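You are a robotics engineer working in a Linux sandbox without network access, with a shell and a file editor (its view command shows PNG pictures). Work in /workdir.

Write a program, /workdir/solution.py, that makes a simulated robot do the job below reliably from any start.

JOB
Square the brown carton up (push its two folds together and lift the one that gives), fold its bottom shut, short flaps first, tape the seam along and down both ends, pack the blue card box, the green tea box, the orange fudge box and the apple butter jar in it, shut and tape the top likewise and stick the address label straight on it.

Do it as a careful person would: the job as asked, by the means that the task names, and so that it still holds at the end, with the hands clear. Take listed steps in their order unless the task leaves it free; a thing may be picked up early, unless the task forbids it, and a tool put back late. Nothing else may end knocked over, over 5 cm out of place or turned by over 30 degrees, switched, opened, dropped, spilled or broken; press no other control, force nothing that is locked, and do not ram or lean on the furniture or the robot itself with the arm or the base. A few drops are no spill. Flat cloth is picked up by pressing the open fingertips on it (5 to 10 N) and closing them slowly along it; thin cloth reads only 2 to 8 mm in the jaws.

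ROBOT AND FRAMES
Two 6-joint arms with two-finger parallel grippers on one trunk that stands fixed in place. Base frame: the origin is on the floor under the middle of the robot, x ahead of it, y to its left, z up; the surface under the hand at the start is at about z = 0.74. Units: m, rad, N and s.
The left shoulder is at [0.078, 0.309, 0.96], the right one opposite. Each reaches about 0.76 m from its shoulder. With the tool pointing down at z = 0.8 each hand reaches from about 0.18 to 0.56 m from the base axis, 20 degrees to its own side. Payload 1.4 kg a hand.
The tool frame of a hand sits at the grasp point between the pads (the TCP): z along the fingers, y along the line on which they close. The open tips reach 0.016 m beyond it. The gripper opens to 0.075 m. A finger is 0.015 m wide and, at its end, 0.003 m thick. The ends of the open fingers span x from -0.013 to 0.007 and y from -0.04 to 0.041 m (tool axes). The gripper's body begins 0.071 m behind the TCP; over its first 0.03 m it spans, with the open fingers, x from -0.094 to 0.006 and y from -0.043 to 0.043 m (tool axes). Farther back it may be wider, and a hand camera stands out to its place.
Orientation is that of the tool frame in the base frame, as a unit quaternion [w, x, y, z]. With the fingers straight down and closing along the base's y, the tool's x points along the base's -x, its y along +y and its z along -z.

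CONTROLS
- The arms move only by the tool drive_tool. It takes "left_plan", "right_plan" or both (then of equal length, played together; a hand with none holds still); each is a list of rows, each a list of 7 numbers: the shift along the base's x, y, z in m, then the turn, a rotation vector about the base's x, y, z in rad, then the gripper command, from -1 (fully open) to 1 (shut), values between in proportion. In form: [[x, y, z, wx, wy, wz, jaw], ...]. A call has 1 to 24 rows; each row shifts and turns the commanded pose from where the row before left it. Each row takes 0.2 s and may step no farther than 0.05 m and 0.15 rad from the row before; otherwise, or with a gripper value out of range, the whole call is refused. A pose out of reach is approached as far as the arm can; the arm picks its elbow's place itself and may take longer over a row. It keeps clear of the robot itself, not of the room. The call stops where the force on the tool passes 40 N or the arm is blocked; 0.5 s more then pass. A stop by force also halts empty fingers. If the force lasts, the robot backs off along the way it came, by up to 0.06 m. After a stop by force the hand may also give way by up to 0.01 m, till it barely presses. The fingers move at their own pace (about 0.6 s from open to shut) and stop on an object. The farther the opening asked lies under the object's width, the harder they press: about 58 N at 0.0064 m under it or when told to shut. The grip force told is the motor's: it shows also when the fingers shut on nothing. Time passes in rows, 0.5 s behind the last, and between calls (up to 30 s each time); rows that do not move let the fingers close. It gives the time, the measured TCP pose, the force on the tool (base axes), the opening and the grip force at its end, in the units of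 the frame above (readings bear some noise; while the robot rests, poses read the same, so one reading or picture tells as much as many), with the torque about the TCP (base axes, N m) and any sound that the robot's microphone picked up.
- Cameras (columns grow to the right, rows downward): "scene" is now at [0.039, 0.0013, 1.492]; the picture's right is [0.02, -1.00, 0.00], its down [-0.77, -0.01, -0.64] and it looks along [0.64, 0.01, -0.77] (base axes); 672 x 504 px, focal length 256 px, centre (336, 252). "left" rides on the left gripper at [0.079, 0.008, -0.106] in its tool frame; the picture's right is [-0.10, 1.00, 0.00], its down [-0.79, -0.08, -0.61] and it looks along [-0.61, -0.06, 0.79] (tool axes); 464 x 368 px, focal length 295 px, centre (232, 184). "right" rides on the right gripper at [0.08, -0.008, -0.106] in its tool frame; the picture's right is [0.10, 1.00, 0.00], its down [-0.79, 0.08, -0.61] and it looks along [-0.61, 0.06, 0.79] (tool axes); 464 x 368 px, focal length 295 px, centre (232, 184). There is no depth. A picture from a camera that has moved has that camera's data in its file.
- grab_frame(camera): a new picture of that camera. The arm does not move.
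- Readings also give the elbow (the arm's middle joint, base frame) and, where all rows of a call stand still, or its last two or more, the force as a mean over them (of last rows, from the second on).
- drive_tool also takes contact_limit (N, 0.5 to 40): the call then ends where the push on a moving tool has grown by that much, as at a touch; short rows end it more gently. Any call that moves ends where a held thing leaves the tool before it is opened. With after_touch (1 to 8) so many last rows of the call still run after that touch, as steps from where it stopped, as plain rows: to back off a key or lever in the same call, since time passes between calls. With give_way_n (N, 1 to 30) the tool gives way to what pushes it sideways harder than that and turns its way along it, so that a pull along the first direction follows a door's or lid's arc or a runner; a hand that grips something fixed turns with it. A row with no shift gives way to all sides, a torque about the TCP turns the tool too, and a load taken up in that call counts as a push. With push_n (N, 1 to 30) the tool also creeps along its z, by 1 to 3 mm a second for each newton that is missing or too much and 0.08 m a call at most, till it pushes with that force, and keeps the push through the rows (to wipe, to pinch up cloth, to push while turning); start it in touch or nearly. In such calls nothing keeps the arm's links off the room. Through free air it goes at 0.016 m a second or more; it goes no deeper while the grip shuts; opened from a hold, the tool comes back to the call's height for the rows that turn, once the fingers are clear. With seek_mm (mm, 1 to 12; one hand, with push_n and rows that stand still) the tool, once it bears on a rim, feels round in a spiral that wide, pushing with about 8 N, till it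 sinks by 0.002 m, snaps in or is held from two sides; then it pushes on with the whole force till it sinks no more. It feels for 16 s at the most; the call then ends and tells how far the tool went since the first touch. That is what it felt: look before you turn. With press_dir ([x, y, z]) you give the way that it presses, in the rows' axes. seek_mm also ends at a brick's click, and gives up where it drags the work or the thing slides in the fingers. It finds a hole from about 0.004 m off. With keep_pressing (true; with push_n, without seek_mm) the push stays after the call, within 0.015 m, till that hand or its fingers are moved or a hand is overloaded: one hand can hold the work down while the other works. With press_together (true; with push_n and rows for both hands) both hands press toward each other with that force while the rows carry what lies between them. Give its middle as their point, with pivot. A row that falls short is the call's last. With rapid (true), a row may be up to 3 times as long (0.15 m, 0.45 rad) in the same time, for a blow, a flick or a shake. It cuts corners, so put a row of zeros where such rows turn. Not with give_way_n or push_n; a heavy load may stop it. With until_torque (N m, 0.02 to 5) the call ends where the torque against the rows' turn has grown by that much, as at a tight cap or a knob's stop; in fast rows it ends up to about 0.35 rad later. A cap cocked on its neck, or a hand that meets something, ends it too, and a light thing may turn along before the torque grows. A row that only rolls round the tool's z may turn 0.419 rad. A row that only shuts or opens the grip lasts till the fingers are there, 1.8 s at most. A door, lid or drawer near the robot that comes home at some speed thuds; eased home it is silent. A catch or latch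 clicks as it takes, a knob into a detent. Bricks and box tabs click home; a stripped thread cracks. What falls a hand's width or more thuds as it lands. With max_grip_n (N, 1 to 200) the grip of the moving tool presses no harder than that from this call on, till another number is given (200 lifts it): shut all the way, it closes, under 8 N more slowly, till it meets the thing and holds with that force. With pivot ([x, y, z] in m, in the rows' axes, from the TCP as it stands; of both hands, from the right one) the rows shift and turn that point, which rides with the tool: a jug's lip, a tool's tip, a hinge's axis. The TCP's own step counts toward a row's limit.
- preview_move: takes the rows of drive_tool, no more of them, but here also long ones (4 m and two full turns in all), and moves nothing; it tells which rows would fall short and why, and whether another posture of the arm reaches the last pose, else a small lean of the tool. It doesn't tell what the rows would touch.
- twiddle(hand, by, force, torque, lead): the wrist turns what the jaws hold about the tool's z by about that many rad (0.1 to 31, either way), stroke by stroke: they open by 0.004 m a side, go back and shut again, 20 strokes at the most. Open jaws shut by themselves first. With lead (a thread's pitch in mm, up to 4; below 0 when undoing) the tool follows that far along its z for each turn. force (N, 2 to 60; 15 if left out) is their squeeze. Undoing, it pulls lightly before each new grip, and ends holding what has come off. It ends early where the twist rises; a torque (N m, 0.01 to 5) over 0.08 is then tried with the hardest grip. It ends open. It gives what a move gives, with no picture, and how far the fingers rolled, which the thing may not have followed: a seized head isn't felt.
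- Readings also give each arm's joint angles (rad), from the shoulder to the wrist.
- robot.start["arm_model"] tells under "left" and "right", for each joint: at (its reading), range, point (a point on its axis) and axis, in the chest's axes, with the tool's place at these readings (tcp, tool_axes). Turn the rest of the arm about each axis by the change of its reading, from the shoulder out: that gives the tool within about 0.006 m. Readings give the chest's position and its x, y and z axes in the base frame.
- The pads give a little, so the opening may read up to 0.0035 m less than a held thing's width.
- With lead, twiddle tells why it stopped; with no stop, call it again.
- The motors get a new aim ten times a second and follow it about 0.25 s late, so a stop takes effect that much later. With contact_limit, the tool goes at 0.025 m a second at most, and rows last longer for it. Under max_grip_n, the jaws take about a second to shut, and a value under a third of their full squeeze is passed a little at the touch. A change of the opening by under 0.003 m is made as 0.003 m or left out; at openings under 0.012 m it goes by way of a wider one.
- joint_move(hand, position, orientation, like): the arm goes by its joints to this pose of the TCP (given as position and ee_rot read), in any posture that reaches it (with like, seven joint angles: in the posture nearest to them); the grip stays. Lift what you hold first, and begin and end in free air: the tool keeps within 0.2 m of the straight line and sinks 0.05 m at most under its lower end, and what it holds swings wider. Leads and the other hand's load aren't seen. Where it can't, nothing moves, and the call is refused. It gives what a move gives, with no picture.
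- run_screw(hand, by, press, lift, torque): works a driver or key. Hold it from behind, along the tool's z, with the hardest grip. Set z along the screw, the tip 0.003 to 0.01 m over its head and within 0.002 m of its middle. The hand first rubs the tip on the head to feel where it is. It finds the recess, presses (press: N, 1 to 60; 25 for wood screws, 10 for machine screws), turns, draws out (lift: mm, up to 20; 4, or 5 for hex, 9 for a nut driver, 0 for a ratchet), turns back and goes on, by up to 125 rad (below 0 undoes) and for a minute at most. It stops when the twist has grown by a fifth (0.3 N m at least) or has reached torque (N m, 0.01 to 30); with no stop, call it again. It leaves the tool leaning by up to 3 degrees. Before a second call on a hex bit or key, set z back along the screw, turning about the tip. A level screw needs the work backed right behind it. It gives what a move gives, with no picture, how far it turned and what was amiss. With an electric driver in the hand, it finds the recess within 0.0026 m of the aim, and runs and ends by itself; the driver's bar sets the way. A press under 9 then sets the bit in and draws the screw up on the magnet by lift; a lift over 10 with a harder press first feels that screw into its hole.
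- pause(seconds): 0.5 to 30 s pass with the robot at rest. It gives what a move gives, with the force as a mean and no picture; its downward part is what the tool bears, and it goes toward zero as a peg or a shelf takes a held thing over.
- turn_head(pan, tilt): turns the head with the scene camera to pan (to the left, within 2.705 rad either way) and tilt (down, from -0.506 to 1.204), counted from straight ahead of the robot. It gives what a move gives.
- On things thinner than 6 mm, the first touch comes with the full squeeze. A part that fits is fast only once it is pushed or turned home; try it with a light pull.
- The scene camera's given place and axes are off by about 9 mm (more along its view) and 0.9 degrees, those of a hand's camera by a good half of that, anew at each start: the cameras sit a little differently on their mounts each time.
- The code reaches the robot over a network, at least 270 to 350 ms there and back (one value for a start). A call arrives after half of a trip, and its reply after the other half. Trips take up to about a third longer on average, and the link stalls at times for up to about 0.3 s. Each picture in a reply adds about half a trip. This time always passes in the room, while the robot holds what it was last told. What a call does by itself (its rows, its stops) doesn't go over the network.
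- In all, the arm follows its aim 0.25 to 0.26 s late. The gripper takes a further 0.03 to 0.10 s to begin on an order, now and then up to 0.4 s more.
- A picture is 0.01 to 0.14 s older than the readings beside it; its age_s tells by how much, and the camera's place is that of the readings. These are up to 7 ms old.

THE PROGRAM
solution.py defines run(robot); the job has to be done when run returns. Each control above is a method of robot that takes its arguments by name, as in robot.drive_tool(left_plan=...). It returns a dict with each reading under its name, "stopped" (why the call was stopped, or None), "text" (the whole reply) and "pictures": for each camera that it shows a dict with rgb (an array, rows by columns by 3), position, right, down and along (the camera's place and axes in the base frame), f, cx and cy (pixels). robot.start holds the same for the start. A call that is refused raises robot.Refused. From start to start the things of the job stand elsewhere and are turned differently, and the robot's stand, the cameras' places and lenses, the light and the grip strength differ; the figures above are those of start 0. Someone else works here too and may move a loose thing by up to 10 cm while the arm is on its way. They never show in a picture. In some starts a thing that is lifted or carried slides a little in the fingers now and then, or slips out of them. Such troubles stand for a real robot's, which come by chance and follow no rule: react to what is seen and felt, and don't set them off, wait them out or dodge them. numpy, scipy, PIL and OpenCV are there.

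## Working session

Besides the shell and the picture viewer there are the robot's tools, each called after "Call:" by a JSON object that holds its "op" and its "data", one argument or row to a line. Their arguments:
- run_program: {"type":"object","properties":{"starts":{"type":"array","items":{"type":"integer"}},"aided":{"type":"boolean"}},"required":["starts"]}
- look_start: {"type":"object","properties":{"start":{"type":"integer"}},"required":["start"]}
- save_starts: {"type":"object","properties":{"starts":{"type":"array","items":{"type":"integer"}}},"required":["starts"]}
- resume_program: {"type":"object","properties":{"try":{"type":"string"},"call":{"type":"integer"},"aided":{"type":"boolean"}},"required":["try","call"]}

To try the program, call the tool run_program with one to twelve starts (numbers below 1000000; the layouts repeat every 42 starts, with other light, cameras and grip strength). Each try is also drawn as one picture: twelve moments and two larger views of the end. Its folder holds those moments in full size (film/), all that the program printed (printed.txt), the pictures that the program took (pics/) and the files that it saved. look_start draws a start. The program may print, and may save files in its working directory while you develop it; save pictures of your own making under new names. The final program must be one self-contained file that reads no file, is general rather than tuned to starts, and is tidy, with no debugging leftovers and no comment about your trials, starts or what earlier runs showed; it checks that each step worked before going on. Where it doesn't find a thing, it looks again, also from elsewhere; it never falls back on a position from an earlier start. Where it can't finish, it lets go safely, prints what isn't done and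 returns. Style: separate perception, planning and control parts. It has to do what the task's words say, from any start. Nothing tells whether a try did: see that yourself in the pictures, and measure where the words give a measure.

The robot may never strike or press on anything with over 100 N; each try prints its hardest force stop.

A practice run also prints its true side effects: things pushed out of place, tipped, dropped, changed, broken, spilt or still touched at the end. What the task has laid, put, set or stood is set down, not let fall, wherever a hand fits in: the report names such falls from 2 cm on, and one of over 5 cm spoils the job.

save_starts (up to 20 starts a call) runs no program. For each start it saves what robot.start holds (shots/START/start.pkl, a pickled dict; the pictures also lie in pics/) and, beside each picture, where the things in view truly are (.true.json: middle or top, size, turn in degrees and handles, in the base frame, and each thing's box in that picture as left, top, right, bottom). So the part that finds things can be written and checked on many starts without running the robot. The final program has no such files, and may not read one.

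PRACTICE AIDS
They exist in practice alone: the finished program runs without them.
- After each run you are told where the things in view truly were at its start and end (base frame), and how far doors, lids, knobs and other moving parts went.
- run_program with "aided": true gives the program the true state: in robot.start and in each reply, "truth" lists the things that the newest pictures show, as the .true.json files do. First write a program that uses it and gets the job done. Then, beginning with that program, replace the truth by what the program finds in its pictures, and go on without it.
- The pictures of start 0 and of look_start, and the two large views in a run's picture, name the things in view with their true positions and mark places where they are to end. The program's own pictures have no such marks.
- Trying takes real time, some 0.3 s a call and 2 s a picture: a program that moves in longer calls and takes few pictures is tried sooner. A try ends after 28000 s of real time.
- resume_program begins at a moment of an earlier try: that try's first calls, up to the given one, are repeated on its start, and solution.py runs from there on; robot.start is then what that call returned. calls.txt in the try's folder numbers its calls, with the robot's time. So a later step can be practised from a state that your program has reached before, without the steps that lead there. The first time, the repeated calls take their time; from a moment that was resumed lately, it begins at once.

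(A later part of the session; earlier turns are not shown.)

```bash
cd /workdir && kill -- -$(cat /tmp/bash_jobs.1000/e11b296224c6/pid)
cat > /tmp/t1.py <<'EOF'
import sys; sys.path.insert(0,'/workdir')
from t_places import *
import why; why.on()
S=scene(19); room=S.room(S.carton,S.gun,*S.goods.values()); c=Carton(0.43, -0.13, 30, standing=True, shear=90,tail_shut=True)
for f in (lambda:plan_sealing(c,S.table,room),lambda:plan_labelling(S.feeder, replace(c, **SHUT), room),lambda:plan_stowing(GOODS[1],c,room)):
    t=time.time()
    try: print('cost',f().cost,time.time()-t)
    except Setback as e: print(e)
EOF
timeout 100 python /tmp/t1.py
```

```text
left variant [ 12. -15.] of 9 own 1.6 margin 0.46 (ph 3) phase 2 key 0 0.011 ('touch', 4) [-0.028  0.008 -0.048]
right variant [15. 20.  8. 70.] of 30 own 1.2 margin 0.19 (ph 0) phase 2 key 5 0.02 ('touch', 2) [-0.006 -0.011 -0.06 ]
right variant [35. 20.  0.] of 33 own 0.0 margin 0.73 (ph 0) phase 2 key 0 0.054 ('touch', 1) [-0.006 -0.011 -0.06 ]
left variant [  0. -48.] of 12 own 0.0 margin 0.98 (ph 0) phase 2 key 0 0.023 ('arm', 0) [-0.079 -0.016 -0.08 ]
right variant [55.] of 2 own 0.0 margin 0.66 (ph 3) phase 7 key 0 0.022 ('fix', 1) link7
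left variant [45.   45.    0.    0.05] of 239 own 0.0 margin 0.25 (ph 0) phase 0 key 0 0.016 ('arm', 0) [0.    0.001 0.013]
cost 8.229732355190382 0.44486498832702637
left variant [-15. -90.  -1.] of 10 own 1.0 margin 0.44 (ph 0) phase 1 key 0 -0.001 ('box', 2) [ 0.    -0.001  0.013]
the left hand has no room for the move
right variant [18.     0.022] of 6 own 0.2 margin 0.25 (ph 0) phase 0 key 3 0.009 ('touch', 8) [ 0.085  0.    -0.11 ]
cost 3.189618530368403 0.00893402099609375
```

```bash
cd /workdir && python - <<'EOF'
p='/workdir/src/50_planning.py'; s=open(p).read()
s=s.replace("    balls: np.ndarray = None\n\n    MARGIN","    balls: list = ()                    # of the other arm: a radius and a tree of centres for each size\n\n    MARGIN")
s=s.replace('''        return replace(self, balls=np.vstack([path.swept() for path in paths]))
''','''        balls = np.vstack([NO_BALLS, *[path.swept() for path in paths]])
        sizes = np.ceil(balls[:, 3] / 0.0045) * 0.0045
        return replace(self, balls=[(balls[sizes == size, 3].max(), cKDTree(balls[sizes == size, :3]))
                                    for size in np.unique(sizes)])
'''.replace("[NO_BALLS, *[path.swept() for path in paths]]","[np.empty((0, 4))] + [path.swept() for path in paths]"))
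a=s.index("        if self.balls is not None:"); b=s.index("        return least\n")
s=s[:a]+'''        for radius, tree in self.balls:
            apart = tree.query(centres, distance_upper_bound=radius + 0.09)[0]
            least = np.minimum(least, (apart - radii).min(-1) - radius - 0.008)
'''+s[b:]
open(p,'w').write(s)
p='/workdir/src/60_scripts.py'; s=open(p).read()
s=s.replace('''    lean, roll = choices((0, -8, 8, 16), (0, -25, 25))
''','''    lean, roll = choices((0, -8, 8, 16), (0, -25, 25))
    shared = room.beside(plan.paths[2])
''').replace('''        return room.beside(plan.paths[2]), Path(RIGHT, points, tilted(lean, 22, roll), 0,
                                                vectors(0, force, 0)).within(flat.frame)''','''        return shared, Path(RIGHT, points, tilted(lean, 22, roll), 0, vectors(0, force, 0)).within(flat.frame)''')
s=s.replace('''(8, 18), (90, 70, 50, 30))
''','''(8, 18), (90, 70, 50))
    shared = room.beside(plan.paths[2])
''').replace("return room.beside(plan.paths[2]), Path(RIGHT, points + shift, turn","return shared, Path(RIGHT, points + shift, turn")
s=s.replace('''(0, 60, 90, -90))
''','''(0, 60, 90, -90))
    shared = room.touching(*boxes[:4], boxes[6]).beside(*beside)
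''').replace('''        return (room.touching(*boxes[:4], boxes[6]).beside(*beside) if beside else room.touching(*boxes[:4]),
                Path(RIGHT, points + shift, tilted(lean, left_by, roll), 0, pushes + extra).within(rim))''','''        return shared, Path(RIGHT, points + shift, tilted(lean, left_by, roll), 0, pushes + extra).within(rim)''')
s=s.replace('''(-48, -40, -56))
''','''(-48, -40, -56))
    shared = room.touching(*boxes[:4]).beside(plan.paths[2])
''').replace('''        return (room.touching(*boxes[:4]).beside(plan.paths[2]),
                Path(LEFT, points + shift, Rz(askew) @ tilted(0, left_by, -90), HOLD_GAP, pushes + extra,
                     (0, HOLD_GAP / 2, 0.016)).within(rim))''','''        return shared, Path(LEFT, points + shift, Rz(askew) @ tilted(0, left_by, -90), HOLD_GAP,
                            pushes + extra, (0, HOLD_GAP / 2, 0.016)).within(rim)''')
s=s.replace("choices(range(15, 91, 15), (35, 45, 55, 65), range(0, 360, 30), (0.05, 0.02))","choices((45, 30, 60, 75), (45, 60), range(0, 360, 45), (0.05, 0.02))")
s=s.replace("return plan + choose(0 * y, (room.beside(gun","return plan + choose(10 * (0.05 - y) + (tilt - 45) / 50, (room.beside(gun")
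s=s.replace("return room.holding(*top).touching(feeder.boxes()[0]), Path(LEFT, points, turn, gap)","return room.holding(*top, feeder.boxes()[0]), Path(LEFT, points, turn, gap)")
s=s.replace("room.holding(*top, feeder.boxes()[0]), Path(LEFT","room.holding(*top).touching(feeder.boxes()[0]), Path(LEFT")
open(p,'w').write(s)
p='/workdir/src/65_places.py'; s=open(p).read()
s=s.replace('''        return plan_sealing(carton, table, room) + Plan(cost=plan_labelling(
            scene.feeder, replace(carton, **SHUT), room).cost + 2 * plan_stowing(GOODS[1], carton, room).cost)''','''        later = (plan_stowing(GOODS[1], carton, room)
                 + plan_labelling(scene.feeder, replace(carton, **SHUT), scene.room(scene.feeder, *loose)))
        return plan_sealing(carton, table, room) + Plan(cost=later.cost)''')
s=s.replace('''    room = scene.room(start, scene.gun, *scene.goods.values())
''','''    loose = [start, scene.gun, *scene.goods.values()]
    room = scene.room(*loose)
''')
s=s.replace('''        resting(table, carton.frame.origin, 0.09)
        return plan_sealing(carton, table, room) + Plan(cost=plan_tumble(
            replace(carton, **SHUT), Carton(0.48, -0.12, 5), Room([], [])).cost)''','''        later = plan_tumble(replace(carton, **SHUT), Carton(0.48, -0.12, 5), Room([], []))
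        return plan_sealing(carton, table, room) + Plan(cost=later.cost)''')
open(p,'w').write(s)
p='/workdir/why.py'; s=open(p).read()
a=s.index("    if r.balls is not None:"); b=s.index("    b=best[3]")
s=s[:a]+'''    for rad,tree in r.balls:
        d=tree.query(ce)[0]-ra-rad-.008; best=min(best,(round(d.min(),3),'arm',0,int(d.argmin())))
'''+s[b:]
open(p,'w').write(s)
EOF
python build.py; OMP_NUM_THREADS=1 timeout 200 python -m cProfile -s cumtime t_places.py 19 | head -40 | cut -c1-150
```

```text
19 45 -17   3 | 44 -11  34 | 47 -13  10 | 44 -15  28 stay gun 55 -61  30 clear  !! the place is too near the table's edge ['plan_clearing', 'cheapest'
         9364619 function calls (9347834 primitive calls) in 12.400 seconds

   Ordered by: cumulative time

   ncalls  tottime  percall  cumtime  percall filename:lineno(function)
    525/1    0.008    0.000   12.424   12.424 {built-in method builtins.exec}
        1    0.001    0.001   12.424   12.424 t_places.py:1(<module>)
     81/6    0.004    0.000   11.856    1.976 core.py:1019(cheapest)
        1    0.002    0.002   11.422   11.422 core.py:1464(choose_places)
      739    0.057    0.000    9.408    0.013 core.py:991(choose)
       54    0.005    0.000    6.858    0.127 core.py:1443(plan_sealing)
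     2877    2.974    0.001    6.517    0.002 core.py:913(clearance)
       27    0.001    0.000    4.345    0.161 core.py:1486(at_top)
       27    0.000    0.000    3.993    0.148 core.py:1482(at_bottom)
       54    0.005    0.000    2.610    0.048 core.py:1298(plan_taping)
       54    0.004    0.000    2.220    0.041 core.py:1198(plan_short_flaps)
       25    0.001    0.000    2.001    0.080 core.py:1471(squaring)
    35426    0.898    0.000    1.978    0.000 core.py:134(distance)
     6250    0.015    0.000    1.976    0.000 core.py:852(joints)
     6250    0.542    0.000    1.924    0.000 core.py:231(solve)
       54    0.005    0.000    1.920    0.036 core.py:1233(plan_long_flaps)
     3358    0.265    0.000    1.649    0.000 core.py:261(balls)
    37724    0.610    0.000    1.647    0.000 numeric.py:1556(cross)
       75    0.001    0.000    1.518    0.020 core.py:1034(by_either_hand)
     2892    0.018    0.000    1.481    0.001 core.py:855(aims)
     4514    0.053    0.000    1.418    0.000 core.py:205(chain)
   167730    0.379    0.000    1.381    0.000 numeric.py:1482(moveaxis)
       80    0.007    0.000    1.374    0.017 core.py:1111(plan_raising)
       71    0.003    0.000    1.238    0.017 __init__.py:1(<module>)
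     4514    0.360    0.000    1.180    0.000 core.py:211(ideal)
       42    0.002    0.000    1.158    0.028 core.py:1163(plan_tumble)
       42    0.003    0.000    1.058    0.025 core.py:1144(plan_ends)
       15    0.000    0.000    0.989    0.066 core.py:1477(turning)
       25    0.002    0.000    0.973    0.039 core.py:1079(plan_squaring)
       50    0.000    0.000    0.847    0.017 core.py:1474(<lambda>)
   336058    0.536    0.000    0.839    0.000 numeric.py:1420(normalize_axis_tuple)
      544    0.065    0.000    0.643    0.001 core.py:474(boxes)
       27    0.003    0.000    0.611    0.023 core.py:1391(plan_labelling)
      873    0.006    0.000    0.600    0.001 core.py:313(points)
```

```bash
cd /workdir && cat >> why.py <<'EOF'
EOF
python - <<'EOF'
s=open('/workdir/t_places.py').read()
s=s.replace("f=lambda t:","""import core,collections
_cheapest=core.cheapest
def cheapest(options,planner,compare=10):
    C=collections.Counter()
    def p(o):
        try: return planner(o)
        except Setback as e: C[str(e)[:60]]+=1; raise
    try: return _cheapest(options,p,compare)
    except Setback:
        if len(options)>2: raise Setback(str(dict(C)))
        raise
core.cheapest=cheapest
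f=lambda t:""",1)
s=s.replace("[1:5])","[1:3])")
open('/workdir/t_places.py','w').write(s)
EOF
cat > /tmp/t1.py <<'EOF'
import sys; sys.path.insert(0,'/workdir')
from t_places import *
import why
S=scene(19); P=choose_places(S)
for g in S.goods.values(): print(g.name,f(g),P.in_the_way(g))
for x in np.arange(.6,.24,-.04): print('%.2f'%x,''.join('#' if P.in_the_way(replace(GOODS[3],x=x,y=y)) else '.' for y in np.arange(.45,-.7,-.02)))
g=[g for g in S.goods.values() if P.in_the_way(g)][0]; why.on()
for a in ARMS:
    try: plan_move(a,g,replace(g,x=.3,y=.35),S.room(g))
    except Setback as e: print(e)
EOF
OMP_NUM_THREADS=1 timeout 200 python t_places.py 19; python /tmp/t1.py
```

```text
19 45 -17   3 | 44 -11  34 | 47 -13  10 | 44 -15  28 stay gun 55 -61  30 clear  !! {'there is no place for the apple butter jar': 189, 'the right hand has no reach for the move': 35, "the place is too near the table's edge": 76} ['plan_clearing', 'cheapest'] 9s
blue card box 43  14 -100 False
green tea box 30  18  10 False
orange fudge box 44  26 123 False
apple butter jar 62   2 136 True
0.60 ....................###########################...........
0.56 ....................###########################...........
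0.52 ....................###########################...........
0.48 ....................###########################...........
0.44 ...................################################.......
0.40 ....................###############################.......
0.36 .....................##############################.......
0.32 .....................#############################........
0.28 .....................#################....................
left no reach: best variant 30 phase 0 key 0 margin -0.29 [0.48 1.29 0.24 1.12 1.68 0.21]
the left hand has no reach for the move
right no reach: best variant 15 phase 0 key 0 margin -0.77 [0.48 1.31 0.24 1.33 1.49 2.83]
the right hand has no reach for the move
```

```bash
cd /workdir && cat > /tmp/t1.py <<'EOF'
import sys; sys.path.insert(0,'/workdir')
from t_places import *
for n in range(42):
    S=scene(n); out=[]
    for g in S.goods.values():
        best=None; room=S.room(g,S.carton)
        for arm in ARMS:
            spin,lean,side=choices(range(0,360,30) if g.round else (0,180),(0,15,-15,30,-30,45,-45,60,-60),(0,10,-10,20,-20,30,-30) if not g.round else (0,))
            depth=min(g.size[2]-.004,.022); turn=Rz(spin)@tilted(lean,side); G=Frame(V(0,0,g.size[2]-depth)-turn@TIP,turn)
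            p=grasping(arm,g.frame,G,min(OPEN,g.size[1]+.026),.07,0); q,m=p.joints(); ok=m.min(-1)>.08
            c=np.where(ok,room.clearance(arm,q,p.gaps.max()).min(-1),-1); cost=np.where(c>.008,abs(side[:,0])*10+abs(lean[:,0]),1e9); i=cost.argmin()
            if best is None or cost[i]<best[0]: best=(cost[i],arm.name[0],int(lean[i,0]),int(side[i,0]))
        if best[0]>15: out.append('%s(%s) %s'%(g.name[0],f(g),best[1:] if best[0]<1e8 else 'NONE'))
    if out: print(n,'; '.join(out))
EOF
python /tmp/t1.py
```

```text
0 o(56   6 -81) ('l', 30, 0)
4 o(62  20 -133) ('l', 30, -10)
8 b(36   3 -87) ('r', 45, 0)
9 a(56   2  24) ('r', 30, 0)
12 a(57   1  30) ('l', 30, 0)
13 o(54   2 145) ('l', 30, 0)
16 o(62  24 -82) ('l', -15, -10)
18 g(54   2 -171) ('l', 30, 0); a(61 -11 155) ('r', 30, 0)
19 a(62   2 136) ('l', 45, 0)
20 a(64  -3 118) ('r', 45, 0)
21 b(22  -5 -12) ('r', -30, 0)
22 b(55   7 -60) ('l', 15, 10); g(28  26  98) ('l', 0, -10); o(36  28 -93) ('l', 0, 10)
23 o(56  -6 156) ('r', 15, 10)
24 g(32  17   1) ('l', 0, -10); a(55  -2  84) ('l', -30, 0)
25 o(37  18 -71) ('l', 0, 10)
26 b(60   8  91) ('l', -15, -20); o(57  21 -106) ('l', 0, 10)
32 a(59   2 121) ('l', 30, 0)
33 o(54  -1 -173) ('l', 30, 0)
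34 o(50  20 -178) ('l', 30, 0)
38 a(66  -1 -146) ('r', 45, 0)
39 a(59  -2 -81) ('l', 45, 0)
41 a(61  16 105) ('l', -30, 0)
```

```bash
cd /workdir && python - <<'EOF'
p='/workdir/src/60_scripts.py'; s=open(p).read()
s=s.replace('''def good_grasp(good, spin, lean):
    depth = min(good.size[2] - 0.004, 0.022)
    turn = Rz(spin) @ tilted(lean)
''','''def good_grasp(good, spin, lean, left=0.0):
    depth = min(good.size[2] - 0.004, 0.022) - 0.03 * np.abs(sind(left)) * (good.size[2] < 0.03)
    turn = Rz(spin) @ tilted(lean, left)
''').replace("    return Frame(V(0, 0, good.size[2] - depth) - turn @ TIP, turn)","    return Frame(vectors(0, 0, good.size[2] - depth) - turn @ TIP, turn)")
a=s.index("def plan_move("); b=s.index("# Where each good goes")
s=s[:a]+'''def plan_move(arm, good, target, room):
    """Take a good across its width and set it down elsewhere. Jaws that come askew turn it square."""
    leans = (0, 15, 30, 45, -15, -30, -45)
    spin, lean, askew, left = (choices(range(0, 360, 30), leans, [0], [0]) if good.round
                               else choices((0, 180), leans, (0, -18, 18), (0, -8, 8)))
    meeting, grasp = good_grasp(good, spin + askew, lean, left), good_grasp(good, spin, lean, left)
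    gap = min(OPEN, good.size[1] + 0.024)
    plan = choose((lean / 30) ** 2 + (askew / 12) ** 2 + (left / 6) ** 2,
                  (room, grasping(arm, good.frame, meeting, gap, 0.07, 0)),
                  (room, grasping(arm, good.frame, meeting, 0, 0.07)),
                  (room, grasping(arm, target.frame, grasp, 0, 0.07, 0)),
                  (room, grasping(arm, target.frame, grasp, gap, 0, 0.07)))
    return with_held(plan, good) + sweep(room, target.points())


'''+s[b:]
s=s.replace("min(OPEN, good.size[1] + 0.026), 0.09, 0)),\n                  (outside, grasping(RIGHT, good.frame, grasp, 0, 0.08)))","min(OPEN, good.size[1] + 0.024), 0.07, 0)),\n                  (outside, grasping(RIGHT, good.frame, grasp, 0, 0.07)))")
open(p,'w').write(s)
p='/workdir/src/65_places.py'; s=open(p).read()
s=s.replace("    yaws = [good.yaw] if good.round else good.yaw + V(-45, 0, 45, 90)\n","    yaws = good.yaw + V(-90, -45, 0, 45, 90)\n")
s=s.replace("    yaws = [good.yaw] if good.round else good.yaw + np.arange(-90, 90, 30)\n","    yaws = good.yaw + np.arange(-90, 91, 30)\n")
open(p,'w').write(s)
EOF
python build.py; (OMP_NUM_THREADS=1 timeout 500 python t_places.py $(seq 0 20) > /tmp/a.txt 2>&1 & OMP_NUM_THREADS=1 timeout 500 python t_places.py $(seq 21 41) >/tmp/b.txt 2>&1; wait); cat /tmp/a.txt /tmp/b.txt | cut -c1-330
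```

```text
 0 49 -22  -7 | 45 -13  34 | 48 -13  10 | 44 -17  28 stay gun 63 -64  20 clear bL pack bGAO 15s
 1 42 -17   0 | 44 -11  34 | 47 -13  10 | 44 -15  28      gun 58 -61  20 clear  pack bgaO 10s
 2 45 -13  -5 | 44 -11  34 | 47 -13  10 | 44 -15  28      gun 58 -58  20 clear  pack BGAO 10s
 3 45 -17  -5 | 44 -11  34 | 47 -13  10 | 44 -15  28      gun 60 -64  20 clear bL pack BgAO 12s
 4 45 -15   5 | 44 -11  34 | 47 -13  10 | 42 -15  28      gun 60 -58  30 clear aL pack bGAO 10s
 5 45 -13  -5 | 44 -11  34 | 47 -13  10 | 44 -15  28      gun 65 -53  30 clear  pack BGAO 11s
 6 42 -27  -8 | 40 -17  28 | 45 -19   0 | 44 -21  28 stay gun 55 -66  20 clear bL pack BGaO 24s
 7 45 -15   0 | 44 -11  34 | 47 -13  10 | 44 -15  28      gun 60 -61  20 clear aL pack BGAO 10s
 8 42 -17   0 | 44 -11  34 | 47 -13  10 | 42 -17  28      gun 58 -64  20 clear bLaLgL pack bGAO 13s
 9 44 -15   0 | 44 -11  34 | 47 -13  10 | 44 -15  28      gun 55 -61  20 clear aR pack BgaO 10s
10 44  -9  15 | 44 -11  34 | 45 -13  10 | 44 -17  28      gun 58 -66  20 clear oLgLaL !! {'there is no place for the blue card box': 513, "the place is too near the table's edge": 987} ['plan_clearing', 'cheapest'] 15s
11 44 -15  -5 | 44 -11  34 | 47 -13  10 | 44 -15  28      gun 55 -58  20 clear aL pack bGaO 10s
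12 45 -15   0 | 44 -11  34 | 47 -13  10 | 42 -15  28      gun 50 -66  30 clear gLaLbL pack BgAO 11s
13 45 -11   5 | 44 -11  34 | 47 -13  10 | 40 -17  34      gun 53 -66  20 clear gLoLaL !! {'there is no place for the blue card box': 540, "the place is too near the table's edge": 960} ['plan_clearing', 'cheapest'] 13s
14 42 -17   5 | 44 -11  34 | 45 -15  10 | 40 -15  34      gun 58 -64  20 clear  pack bGAO 12s
15 44 -13   5 | 44 -11  34 | 47 -13  10 | 44 -15  28      gun 60 -61  20 clear bLaL pack BGAO 11s
16 45 -13   5 | 44 -11  34 | 47 -13  10 | 40 -15  28      gun 63 -56  30 clear aLbL pack bGAO 10s
17  !! {"the place is too near the table's edge": 38, 'there is no room to move the thing': 894, 'the left hand has no room for the move': 146, 'the right hand has no room for the move': 15} ['choose_places', 'cheapest'] 17s
18 48 -17   0 | 45 -13  34 | 48 -15  10 | 45 -19  28      !! {'the right hand has no reach for the move': 85, 'there is no place for the tape gun': 501, "the place is too near the table's edge": 339} ['plan_gun_parking', 'cheapest'] 18s
19 45 -17   3 | 44 -11  34 | 47 -13  10 | 44 -15  28 stay gun 55 -61  30 clear aL pack BGAO 12s
20 47 -17   0 | 44 -11  34 | 47 -13  10 | 40 -17  28      gun 60 -64  20 clear bLaR pack BGaO 14s
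21 44 -15  -5 | 44 -11  34 | 47 -13  10 | 44 -15  28      gun 50 -61  20 clear  pack  !! {'the right hand has no room for the move': 100, 'there is no place for the blue card box': 583, 'the right hand has no reach for the move': 47, "the place is too near the table's edge": 40} ['plan_passing', 'cheapest'] 15s
22 44 -13   0 | 44 -11  34 | 47 -13  10 | 44 -15  28      gun 60 -53  30 clear bL pack BGAO 11s
23 47 -19  -5 | 44 -11  34 | 47 -15   0 | 45 -19  28      gun 55 -66  20 clear gL !! {'there is no place for the orange fudge box': 678, 'the right hand has no room for the move': 6, 'the right hand has no reach for the move': 22, "the place is too near the table's edge": 794} ['plan_clearing', 'cheapest'] 14s
24 45 -17  -5 | 44 -11  34 | 47 -13  10 | 44 -15  28      gun 58 -64  20 clear aL pack bgAO 10s
25 42 -17   0 | 44 -11  34 | 47 -13  10 | 44 -15  28      gun 60 -56  30 clear  pack bGAO 11s
26 48 -17   0 | 45 -13  34 | 48 -13  10 | 45 -17  34      gun 60 -64  20 clear gLaR pack  !! {"the place is too near the table's edge": 410, 'there is no place for the blue card box': 360} ['plan_passing', 'cheapest'] 17s
27 42 -17   0 | 42 -11  34 | 47 -13  10 | 44 -15  28      gun 53 -61  30 clear  pack BGao 13s
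28 45 -13  -5 | 44 -11  34 | 47 -13  10 | 44 -15  28      gun 60 -51  30 clear  pack bGaO 9s
29 42 -13 -10 | 42 -11  34 | 45 -13  10 | 42 -15  28      gun 53 -53  30 clear aL pack bGAO 14s
30 45 -13   0 | 44 -11  34 | 47 -13  10 | 44 -15  28      gun 58 -56  30 clear  pack BGAO 11s
31 40 -21   5 | 40 -15  28 | 45 -13  10 | 42 -15  28      gun 63 -56  30 clear  pack BGAO 19s
32 45 -13  -5 | 44 -11  34 | 47 -13  10 | 44 -15  28      gun 65 -53  30 clear aRbL pack BGAO 11s
33 45 -13   0 | 44 -11  34 | 47 -13  10 | 44 -15  28      gun 58 -61  20 clear aLoL pack bGAO 10s
34 45 -17  -5 | 44 -11  34 | 47 -13  10 | 44 -15  28      gun 58 -58  30 clear aL pack bGAO 11s
35 44 -13   0 | 44 -11  34 | 47 -13  10 | 44 -15  28      gun 55 -56  30 clear aL pack BGaO 11s
36  !! {'there is no room to move the thing': 815, 'the left hand has no room for the move': 265, 'the right hand has no room for the move': 11, "the place is too near the table's edge": 2} ['choose_places', 'cheapest'] 15s
37 45 -13  -5 | 44 -11  34 | 47 -13  10 | 44 -15  28      gun 58 -64  20 clear bRaL pack bGAO 11s
38 47 -15   5 | 44 -11  34 | 47 -13  10 | 44 -17  28      gun 60 -58  30 clear  pack BGAO 13s
39 45 -15  -5 | 44 -11  34 | 47 -13  10 | 44 -15  28      gun 60 -56  30 clear aR pack BGaO 12s
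40 42 -21   0 | 44 -11  34 | 47 -15   0 | 44 -17  28      gun 60 -64  20 clear  pack bGaO 16s
41 42 -21   0 | 44 -11  34 | 45 -13  20 | 44 -17  28      gun 58 -66  20 clear oLbL pack bgAO 19s
```

```bash
cd /workdir && cat > e_prev.py <<'EOF'
def run(robot):
    d=Driver(robot); seen=set()
    def ok(arm,tip,R,via):
        p=d.read_pose(arm); P=[p.origin,via-R@TIP,tip-R@TIP]; T=[p.axes,R,R]
        rows=[[*(P[i+1]-P[i]),*turn_between(T[i],T[i+1]),1.] for i in range(2)]
        r=robot.preview_move(**{arm.name+'_plan':np.array(rows).tolist()}); t=r['text']; k=''.join(c for c in t if c.isalpha())[:90]
        if k not in seen: seen.add(k); print('   TEXT',t[:330].replace('\n',' '))
        return 'short' not in t or 'none' in t.lower()[:60] or 'no row' in t.lower(),t
    room=Room([],[])
    for name,arm,R,y,z in(('pin25',LEFT,tilted(25,-10,-90),-.1,.74),('pin25/40',LEFT,tilted(25,-40,-90),-.1,.74),('fold',RIGHT,tilted(0,22,0),-.38,.74),('hook',RIGHT,tilted(60,0,90),-.13,.88),('vert',LEFT,tilted(0,0,-90),0,.74)):
        out=[]
        for x in np.arange(.28,.17,-.015):
            g,t=ok(arm,V(x,y,z),R,V(x+.08,y,z+.1)); q,m=arm.solve(V(x,y,z)-R@TIP,R); out.append('%.3f:%s(%.0f,%.1f)'%(x,len(t),1000*room.clearance(arm,q),m))
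        print(name,*out)
EOF
python build.py e_prev.py
```

```text
(no output)
```

Call:
{"op": "run_program", "data": {
  "starts": [17],
  "aided": true
}}

```text
start 17: the program ran to its end; ended at 12 s after 40 calls; force stops 0; side effects: none; picture: runs/057_start17/film.png
truly, at the start (base frame, m): brown carton middle [0.307, -0.047, 0.742], turned -78.0 degrees; blue card box middle [0.371, 0.151, 0.75], turned -139.0 degrees; brown carton inside top [0.264, -0.057, 0.823], turned -78.0 degrees; green tea box middle [0.259, 0.286, 0.759], turned 43.0 degrees; orange fudge box middle [0.418, 0.27, 0.755], turned 51.0 degrees; apple butter jar middle [0.521, 0.251, 0.764], turned 12.0 degrees; address label middle [0.485, 0.134, 0.815], turned -100.0 degrees; brown carton left wall middle [0.301, -0.018, 0.748], turned to 2.0 degrees (shut 90.0, open 0.0); brown carton left bottom flap middle [0.216, -0.036, 0.748], turned to 0.0 degrees (shut 90.0, open 0.0); brown carton front bottom flap middle [0.218, -0.066, 0.742], turned to 0.0 degrees (shut 90.0, open 0.0); brown carton left top flap middle [0.387, 0.0, 0.748], turned to 0.0 degrees (shut 90.0, open 0.0); brown carton front top flap middle [0.397, -0.028, 0.742], turned to 0.0 degrees (shut 90.0, open 0.0); brown carton back wall middle [0.34, -0.204, 0.751], turned to 178.0 degrees (shut 90.0, open 0.0); brown carton back bottom flap middle [0.251, -0.223, 0.751], turned to 0.0 degrees (shut 90.0, open 0.0); label feeder middle [0.51, 0.13, 0.777], turned -100.0 degrees; brown carton back top flap middle [0.43, -0.185, 0.751], turned to 0.0 degrees (shut 90.0, open 0.0)
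truly, at the end (base frame, m): brown carton middle [0.307, -0.047, 0.742], turned -78.0 degrees; blue card box middle [0.371, 0.151, 0.75], turned -139.0 degrees; brown carton inside top [0.264, -0.057, 0.823], turned -78.0 degrees; green tea box middle [0.259, 0.286, 0.759], turned 43.0 degrees; orange fudge box middle [0.418, 0.27, 0.755], turned 51.0 degrees; apple butter jar middle [0.521, 0.251, 0.764], turned 12.0 degrees; address label middle [0.485, 0.134, 0.815], turned -100.0 degrees; brown carton left wall middle [0.301, -0.018, 0.748], turned to 2.0 degrees (shut 90.0, open 0.0); brown carton left bottom flap middle [0.216, -0.036, 0.748], turned to 0.0 degrees (shut 90.0, open 0.0); brown carton front bottom flap middle [0.218, -0.066, 0.742], turned to 0.0 degrees (shut 90.0, open 0.0); brown carton left top flap middle [0.387, 0.0, 0.748], turned to 0.0 degrees (shut 90.0, open 0.0); brown carton front top flap middle [0.397, -0.028, 0.742], turned to 0.0 degrees (shut 90.0, open 0.0); brown carton back wall middle [0.34, -0.204, 0.751], turned to 178.0 degrees (shut 90.0, open 0.0); brown carton back bottom flap middle [0.251, -0.223, 0.751], turned to 0.0 degrees (shut 90.0, open 0.0); label feeder middle [0.51, 0.13, 0.777], turned -100.0 degrees; brown carton back top flap middle [0.43, -0.185, 0.751], turned to 0.0 degrees (shut 90.0, open 0.0)
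truly, parts that move: brown carton left wall turns from 90 (shut) to 0 (open) degrees: 2 at the start, 2 to 2 on the way, 2 at the end; brown carton left bottom flap turns from 90 (shut) to 0 (open) degrees: 0 at the start, 0 to 0 on the way, 0 at the end; brown carton front bottom flap turns from 90 (shut) to 0 (open) degrees: 0 at the start, 0 to 0 on the way, 0 at the end; brown carton left top flap turns from 90 (shut) to 0 (open) degrees: 0 at the start, 0 to 0 on the way, 0 at the end; brown carton front top flap turns from 90 (shut) to 0 (open) degrees: 0 at the start, 0 to 0 on the way, 0 at the end; brown carton back wall turns from 90 (shut) to 0 (open) degrees: 178 at the start, 178 to 178 on the way, 178 at the end; brown carton back bottom flap turns from 90 (shut) to 0 (open) degrees: 0 at the start, 0 to 0 on the way, 0 at the end; brown carton back top flap turns from 90 (shut) to 0 (open) degrees: 0 at the start, 0 to 0 on the way, 0 at the end
   TEXT left hand would fall short: row 1, 2 (row 1: the arm would meet the other arm; short by 0.231 m and 1.134 rad; no clear posture reaches the last pose from here; it does with the tool turned by [-0.175, -0.175, -0.052] rad about the base axes)
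pin25 0.280:242(9,1.2) 0.265:160(-4,1.2) 0.250:160(-15,1.2) 0.235:160(-29,1.2) 0.220:160(-32,1.1) 0.205:160(-47,1.1) 0.190:160(-62,1.1) 0.175:160(-77,1.1)
pin25/40 0.280:237(10,0.8) 0.265:160(-1,0.8) 0.250:160(-16,0.8) 0.235:160(-31,0.7) 0.220:160(-39,0.7) 0.205:160(-54,0.7) 0.190:160(-66,0.7) 0.175:160(-74,0.7)
   TEXT every row is in reach
   TEXT right hand would fall short: row 2 (row 2: the arm would meet the robot's body; short by 0.007 m and 0.0 rad; no clear posture reaches the last pose from here; it does with the tool turned by [-0.262, 0.0, 0.0] rad about the base axes)
fold 0.280:21(13,0.9) 0.265:21(-2,0.8) 0.250:235(-17,0.8) 0.235:238(-32,0.7) 0.220:238(-45,0.7) 0.205:238(-45,0.6) 0.190:238(-45,0.6) 0.175:238(-45,0.5)
hook 0.280:21(4,0.4) 0.265:21(-5,0.4) 0.250:21(-8,0.5) 0.235:21(-17,0.5) 0.220:21(-23,0.5) 0.205:159(-32,0.5) 0.190:159(-40,0.5) 0.175:159(-47,0.5)
vert 0.280:236(66,0.8) 0.265:236(58,0.9) 0.250:236(43,0.9) 0.235:160(28,0.9) 0.220:160(13,0.9) 0.205:160(-2,0.9) 0.190:160(-17,1.0) 0.175:160(-32,1.0)
```

```bash
cd /workdir; ls; wc -l src/*; cat build.py; cat src/hook.py
```

```text
__pycache__
build.py
core.py
crop.py
cs.py
dv.py
e_cal.py
e_err.py
e_prev.py
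e_survey.py
hm.py
lay.py
layouts.pkl
lib.py
mock.py
mont.py
old
pics
runs
s1.py
s2.py
s3.py
s4.py
sc.py
shots
solution.py
src
start0
t_cal.py
t_cal2.py
t_cal3.py
t_cal4.py
t_cal5.py
t_cal6.py
t_cam.py
t_cov.py
t_err.py
t_lay.py
t_map.py
t_per.py
t_places.py
t_pnp.py
t_tip.py
v
vis.py
why.py
  148 src/10_geometry.py
  135 src/20_robot.py
  217 src/30_things.py
  302 src/40_perception.py
  235 src/50_planning.py
  391 src/60_scripts.py
  121 src/65_places.py
  169 src/70_control.py
   18 src/hook.py
 1736 total
"""build.py [dev_file [RUN STEP]] : solution.py = src parts (+ dev hook, + checkpoint of an earlier run)"""
import sys,glob,base64,pickle
code=''.join(open(f).read() for f in sorted(glob.glob('/workdir/src/[0-9]*.py')))
open('/workdir/core.py','w').write(code)
if len(sys.argv)>1:
    code+='\n\n'+open('/workdir/src/hook.py').read()+open(sys.argv[1]).read()
    if len(sys.argv)>2:
        d=sorted(glob.glob('/workdir/runs/%s_*'%sys.argv[2]))[-1]; C=pickle.load(open(d+'/checks.pkl','rb'))
        n,blob=C[sys.argv[3]]; code+='\nCHECK=(%r,%d,%r)\n'%(sys.argv[3],n,base64.b64encode(blob).decode()); print('resume',d.split('/')[-1],'call',n)
open('/workdir/solution.py','w').write(code); compile(code,'s','exec')
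import pickle,base64,zlib,time
np.set_printoptions(precision=3,suppress=True,linewidth=200)
CHECK=None
class Dev:
    def __init__(s,robot):
        s.robot=robot; s.start=robot.start; s.Refused=robot.Refused; s.n=CHECK[1] if CHECK else 0; s.log=[]; s.calls=[]; s.last=dict(robot.start); s.truth={}; s.note=''
    def __getattr__(s,name):
        def f(**k):
            r=getattr(s.robot,name)(**k); s.n+=1; s.last.update(r)
            for t in r.get('truth') or []: s.truth[t['name']]=t
            s.calls.append((s.n,name,{a:b for a,b in r.items() if a not in('pictures','truth','text')}))
            if name=='grab_frame':
                d={a:b for a,b in s.last.items() if a not in('pictures','arm_model','text')}; p=dict(r['pictures'][k['camera']])
                p['rgb']=cv2.imencode('.png',p['rgb'])[1]; d.update(pic=p,camera=k['camera'],n=s.n,note=s.note); s.log.append(d)
            return r
        return f
    def save(s):
        pickle.dump(s.log,open('log.pkl','wb')); pickle.dump(s.calls,open('calls.pkl','wb'))
```

```bash
cd /workdir; cat src/00* src/10_geometry.py src/20_robot.py
```

```text
"""Erect a flat carton, tape its bottom, pack four goods, tape its top and label it.

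Parts: geometry, robot model, things, perception, planning, control, the job.
Units are m, N and s; joint angles are in rad and all other angles in degrees.
A carton's frame has x pointing away from the robot, y along the seam to the left, z up.
"""
import itertools
from dataclasses import dataclass, field, replace

import cv2
import numpy as np
from scipy.optimize import least_squares
from scipy.spatial import cKDTree
from scipy.spatial.transform import Rotation


class Setback(Exception):
    """A step did not go as it should; it may be tried again."""


# ======================================================================================
# Geometry
# ======================================================================================

def V(*values):
    return np.array(values, float)


UP = V(0, 0, 1)
NIL = V(0, 0, 0)
TABLE_Z = 0.74


def axis_turn(axis, degrees):
    """Rotation matrices about a base axis, one for each angle given."""
    angle = np.radians(degrees)
    i, j = (axis + 1) % 3, (axis + 2) % 3
    turn = np.zeros(np.shape(angle) + (3, 3))
    turn[..., axis, axis] = 1
    turn[..., i, i] = turn[..., j, j] = np.cos(angle)
    turn[..., j, i], turn[..., i, j] = np.sin(angle), -np.sin(angle)
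    return turn


def Rx(degrees):
    return axis_turn(0, degrees)


def Ry(degrees):
    return axis_turn(1, degrees)


def Rz(degrees):
    return axis_turn(2, degrees)


def turn_of(vector):
    return Rotation.from_rotvec(vector).as_matrix()


def turn_between(first, second):
    """Rotation vector, in base axes, that takes the first orientation to the second."""
    return Rotation.from_matrix(second @ np.swapaxes(first, -1, -2)).as_rotvec()


def turned(turn, vector):
    return np.einsum('...ij,...j->...i', turn, vector)


def vectors(x, y, z):
    return np.stack(np.broadcast_arrays(x, y, z), -1).astype(float)


def length(vector):
    return np.linalg.norm(vector, axis=-1)


def sind(degrees):
    return np.sin(np.radians(degrees))


def cosd(degrees):
    return np.cos(np.radians(degrees))


def heading(vector):
    return np.degrees(np.arctan2(vector[..., 1], vector[..., 0]))


def wrapped(degrees, period=360):
    return (degrees + period / 2) % period - period / 2


@dataclass
class Frame:
    """An origin and three axes, or a stack of them."""
    origin: np.ndarray
    axes: np.ndarray

    @staticmethod
    def level(x, y, yaw, z=TABLE_Z):
        return Frame(vectors(x, y, z), Rz(yaw))

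    def at(self, x, y, z):
        return self.place(vectors(x, y, z))

    def along(self, x, y, z):
        return turned(self.axes, vectors(x, y, z))

    def place(self, points):
        return self.origin + turned(self.axes, points)

    def local(self, points):
        return (points - self.origin) @ self.axes

    def child(self, offset, turn=np.eye(3)):
        return Frame(self.place(offset), self.axes @ turn)

    def box(self, low, high):
        return Box(self.place(np.add(low, high) / 2), self.axes, np.abs(np.subtract(high, low)) / 2)


BASE = Frame(NIL, np.eye(3))
CORNERS = np.array(list(itertools.product((-1, 1), repeat=3)), float)


@dataclass
class Box(Frame):
    half: np.ndarray

    def corners(self):
        return self.place(CORNERS * self.half)

    def distance(self, points):
        """Signed distance of points from the box."""
        beyond = np.abs(self.local(points)) - self.half
        x, y, z = np.moveaxis(beyond, -1, 0)
        depth = np.maximum(np.maximum(x, y), z)
        outside = np.maximum(beyond, 0)
        return np.sqrt(np.einsum('...i,...i', outside, outside)) + np.minimum(depth, 0)

    def points(self, spacing):
        """A grid that fills the box."""
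        lines = [np.linspace(-half, half, int(2 * half / spacing + 1.9)) if half > 0.002 else [0]
                 for half in self.half]
        return self.place(np.array(list(itertools.product(*lines)), float))


# ======================================================================================
# Robot model
# ======================================================================================

DOWN = np.diag([-1.0, 1.0, -1.0])       # fingers down, closing along y, camera toward the robot
TIP = V(0, 0, 0.016)                    # fingertips in the tool frame
OPEN = 0.075
PLATFORM = BASE.box((-0.3, -0.45, 0.6), (0.16, 0.45, 0.893))
TRUNK = BASE.box((-0.1, -0.07, 0.8), (0.07, 0.07, 1.6))

# Balls round one half of a hand: x, y, z, radius and the share of the opening added to y.
HALF_HAND = np.array(
    [(0, .001, .013, .004, .5), (-.002, .003, -.003, .007, .5), (-.004, .005, -.022, .01, .5),
     (-.005, .009, -.042, .012, .5), (-.028, .008, -.048, .012, .5), (-.006, .011, -.06, .013, .5),
     (-.035, .011, -.062, .012, .5), (-.062, .011, -.066, .01, .5)]
    + [ball for x in (-.009, -.044, -.079)
       for ball in ((x, .03, -.086, .017, 0), (x, .016, -.08, .012, .5))])
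HAND = np.vstack([np.stack([HALF_HAND, HALF_HAND * (1, -1, 1, 1, -1)], 1).reshape(-1, 5),
                  [(-.044, 0, -.115, .032, 0), (-.044, 0, -.15, .032, 0), (.085, 0, -.11, .022, 0),
                   (.045, 0, -.115, .009, 0), (.015, 0, -.115, .009, 0)]])
# The ends of the shut fingers: back and front edge, half the thickness and z of some sections.
SECTIONS = [np.array([(x, y, z) for x in (back, front) for y in (-half, half)])
            for back, front, half, z in ((-.005, .005, .002, .016), (-.011, .006, .004, .006),
                                         (-.028, .006, .011, -.019), (-.058, .006, .02, -.045))]
SHUT_FINGERS = [np.vstack(pair) for pair in zip(SECTIONS, SECTIONS[1:])]
FINGER_BALLS = 8                        # the first balls of HAND cover the ends of the fingers


class Arm:
    """Kinematics and bulk of one arm; every method also takes stacks of poses.

    Joints are told as the motors read them. The links stand otherwise, by their sag and by errors
    (of each joint's zero, then of the arm's place) that are found by calibration.
    """

    LOW = V(-2.583, -1.536, 0.035, -1.536, 0.035, -2.059)
    HIGH = V(3.019, 2.059, 3.054, 1.536, 3.107, 2.059)
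    STIFFNESS = V(80, 80, 80, 10, 10, 10)
    FLEX = V(0, 0.0008, 0.0009, 0.007, 0.017, 0)
    UPPER, FORE, CRANK, LINK = 0.264, np.hypot(0.245, 0.06), np.arctan2(0.06, 0.245), 0.074
    WRIST_TO_TCP = V(0.0439, 0, 0.1663)
    PARKED = V(-1.5, -0.4, 1.95, 0.9, np.pi / 2, 0)

    def __init__(self, name, side):
        self.name, self.side = name, side
        self.root = V(0.06, 0.3 * side, 0.96)
        self.errors = np.zeros(9)

    def sag(self, joints):
        _, lift, bend, nod, sway, _ = np.moveaxis(joints, -1, 0)
        pitch = lift + bend + nod - np.pi / 2
        at_nod = np.cos(pitch) * (1.09 + 0.62 * np.sin(sway))
        at_bend = at_nod + 4.9 * np.sin(lift + bend - self.CRANK)
        return self.FLEX * np.stack([0 * lift, at_bend + 8.4 * np.sin(lift), at_bend, at_nod,
                                     0.62 * np.cos(sway) * np.sin(pitch), 0 * lift], -1)

    def chain(self, joints, errors=None):
        """TCP, tool axes, and a point on and the direction of each joint's axis."""
        errors = self.errors if errors is None else errors
        tcp, turn, points, axes = self.ideal(joints + errors[:6] + self.sag(joints))
        return tcp + errors[6:], turn, points + errors[6:], axes

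    def ideal(self, joints):
        """The chain as the robot reckons it."""
        swing, lift, bend, nod, sway, roll = np.moveaxis(joints, -1, 0)[..., None]
        out = turned(Rz(np.degrees(-self.side * swing[..., 0])), V(1, 0, 0))
        across = np.cross(UP, out)
        shoulder = self.root + 0.02 * out
        elbow = shoulder + self.UPPER * (np.sin(lift) * out + np.cos(lift) * UP)
        fore = lift + bend - self.CRANK
        knuckle = elbow + self.FORE * (np.sin(fore) * out + np.cos(fore) * UP)
        pitch = lift + bend + nod - np.pi / 2
        link, top = np.cos(pitch) * out - np.sin(pitch) * UP, np.sin(pitch) * out + np.cos(pitch) * UP
        wrist = knuckle + self.LINK * link
        z = np.sin(sway) * link - self.side * np.cos(sway) * across
        x = -np.cos(roll) * top - self.side * np.sin(roll) * np.cross(top, z)
        turn = np.stack([x, np.cross(z, x), z], -1)
        points = np.stack([self.root + 0 * out, shoulder, elbow, knuckle, wrist, wrist], -2)
        axes = np.stack([-self.side * UP + 0 * out, across, across, across,
                         self.side * top, -self.side * z], -2)
        return wrist + turn @ self.WRIST_TO_TCP, turn, points, axes

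    def solve(self, tcp, turn):
        """Joint angles for a pose, and their margin from the limits (below 0: out of reach)."""
        wrist = tcp - turn @ self.WRIST_TO_TCP - self.root - self.errors[6:]
        swing = np.arctan2(wrist[..., 1], wrist[..., 0])
        out = vectors(np.cos(swing), np.sin(swing), 0)
        x, z = turn[..., 0], turn[..., 2]
        sway = np.arcsin(np.clip((z * np.cross(UP, out)).sum(-1), -1, 1))
        pitch = np.arctan2(-z[..., 2], (z * out).sum(-1))
        far = length(wrist[..., :2]) - 0.02 - self.LINK * np.cos(pitch)
        high = wrist[..., 2] + self.LINK * np.sin(pitch)
        span = np.hypot(far, high)
        cosine = (span ** 2 - self.UPPER ** 2 - self.FORE ** 2) / (2 * self.UPPER * self.FORE)
        bend = np.arccos(np.clip(cosine, -1, 1))
        lift = np.arctan2(far, high) - np.arctan2(self.FORE * np.sin(bend),
                                                  self.UPPER + self.FORE * np.cos(bend))
        top = out * np.sin(pitch)[..., None] + UP * np.cos(pitch)[..., None]
        roll = np.arctan2((x * np.cross(top, z)).sum(-1), -(x * top).sum(-1))
        joints = np.stack([-self.side * swing, lift, bend + self.CRANK,
                           pitch - lift - bend - self.CRANK + np.pi / 2,
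                           np.pi / 2 + self.side * sway, -self.side * roll], -1)
        joints = joints - self.errors[:6] - self.sag(joints)
        margin = np.minimum(joints - self.LOW, self.HIGH - joints).min(-1)
        margin = np.minimum(margin, (self.UPPER + self.FORE - 0.004 - span) * 10)
        return joints, np.minimum(margin, (length(wrist[..., :2]) - 0.08) * 5)

    def jacobian(self, joints, spot):
        """Shift of a spot on the tool for each joint (6 by 3)."""
        tcp, turn, points, axes = self.chain(joints)
        return np.cross(axes, (tcp + turn @ spot)[..., None, :] - points)

    def balls(self, joints, gap=0.0, held=None):
        """Centres and radii of balls round the hand, what it holds and the arm, in this order."""
        tcp, turn, points, axes = self.chain(joints)
        carried = HAND[:, :4] + np.outer(HAND[:, 4], V(0, gap, 0, 0))
        if held is not None:
            carried = np.vstack([carried, np.c_[held, np.full(len(held), 0.004)]])
        _, shoulder, elbow, knuckle, wrist, _ = np.moveaxis(points, -2, 0)
        bow = np.cross(knuckle - elbow, axes[..., 2, :]) * 0.055 / self.FORE
        links = [wrist, (wrist + knuckle) / 2, knuckle, elbow]
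        links += [elbow + (knuckle - elbow) * t + bow * (1 - t) for t in (0.15, 0.35, 0.55, 0.75)]
        links += [shoulder + (elbow - shoulder) * t for t in (0.5, 0.75)]
        centres = tcp[..., None, :] + carried[:, :3] @ np.swapaxes(turn, -1, -2)
        return (np.concatenate([centres, np.stack(links, -2)], -2),
                np.r_[carried[:, 3], 0.035, 0.035, 0.04, 0.05, [0.04] * 6])


LEFT, RIGHT = ARMS = Arm('left', 1), Arm('right', -1)


def other(arm):
    return RIGHT if arm is LEFT else LEFT

cat: 'src/00*': No such file or directory
```

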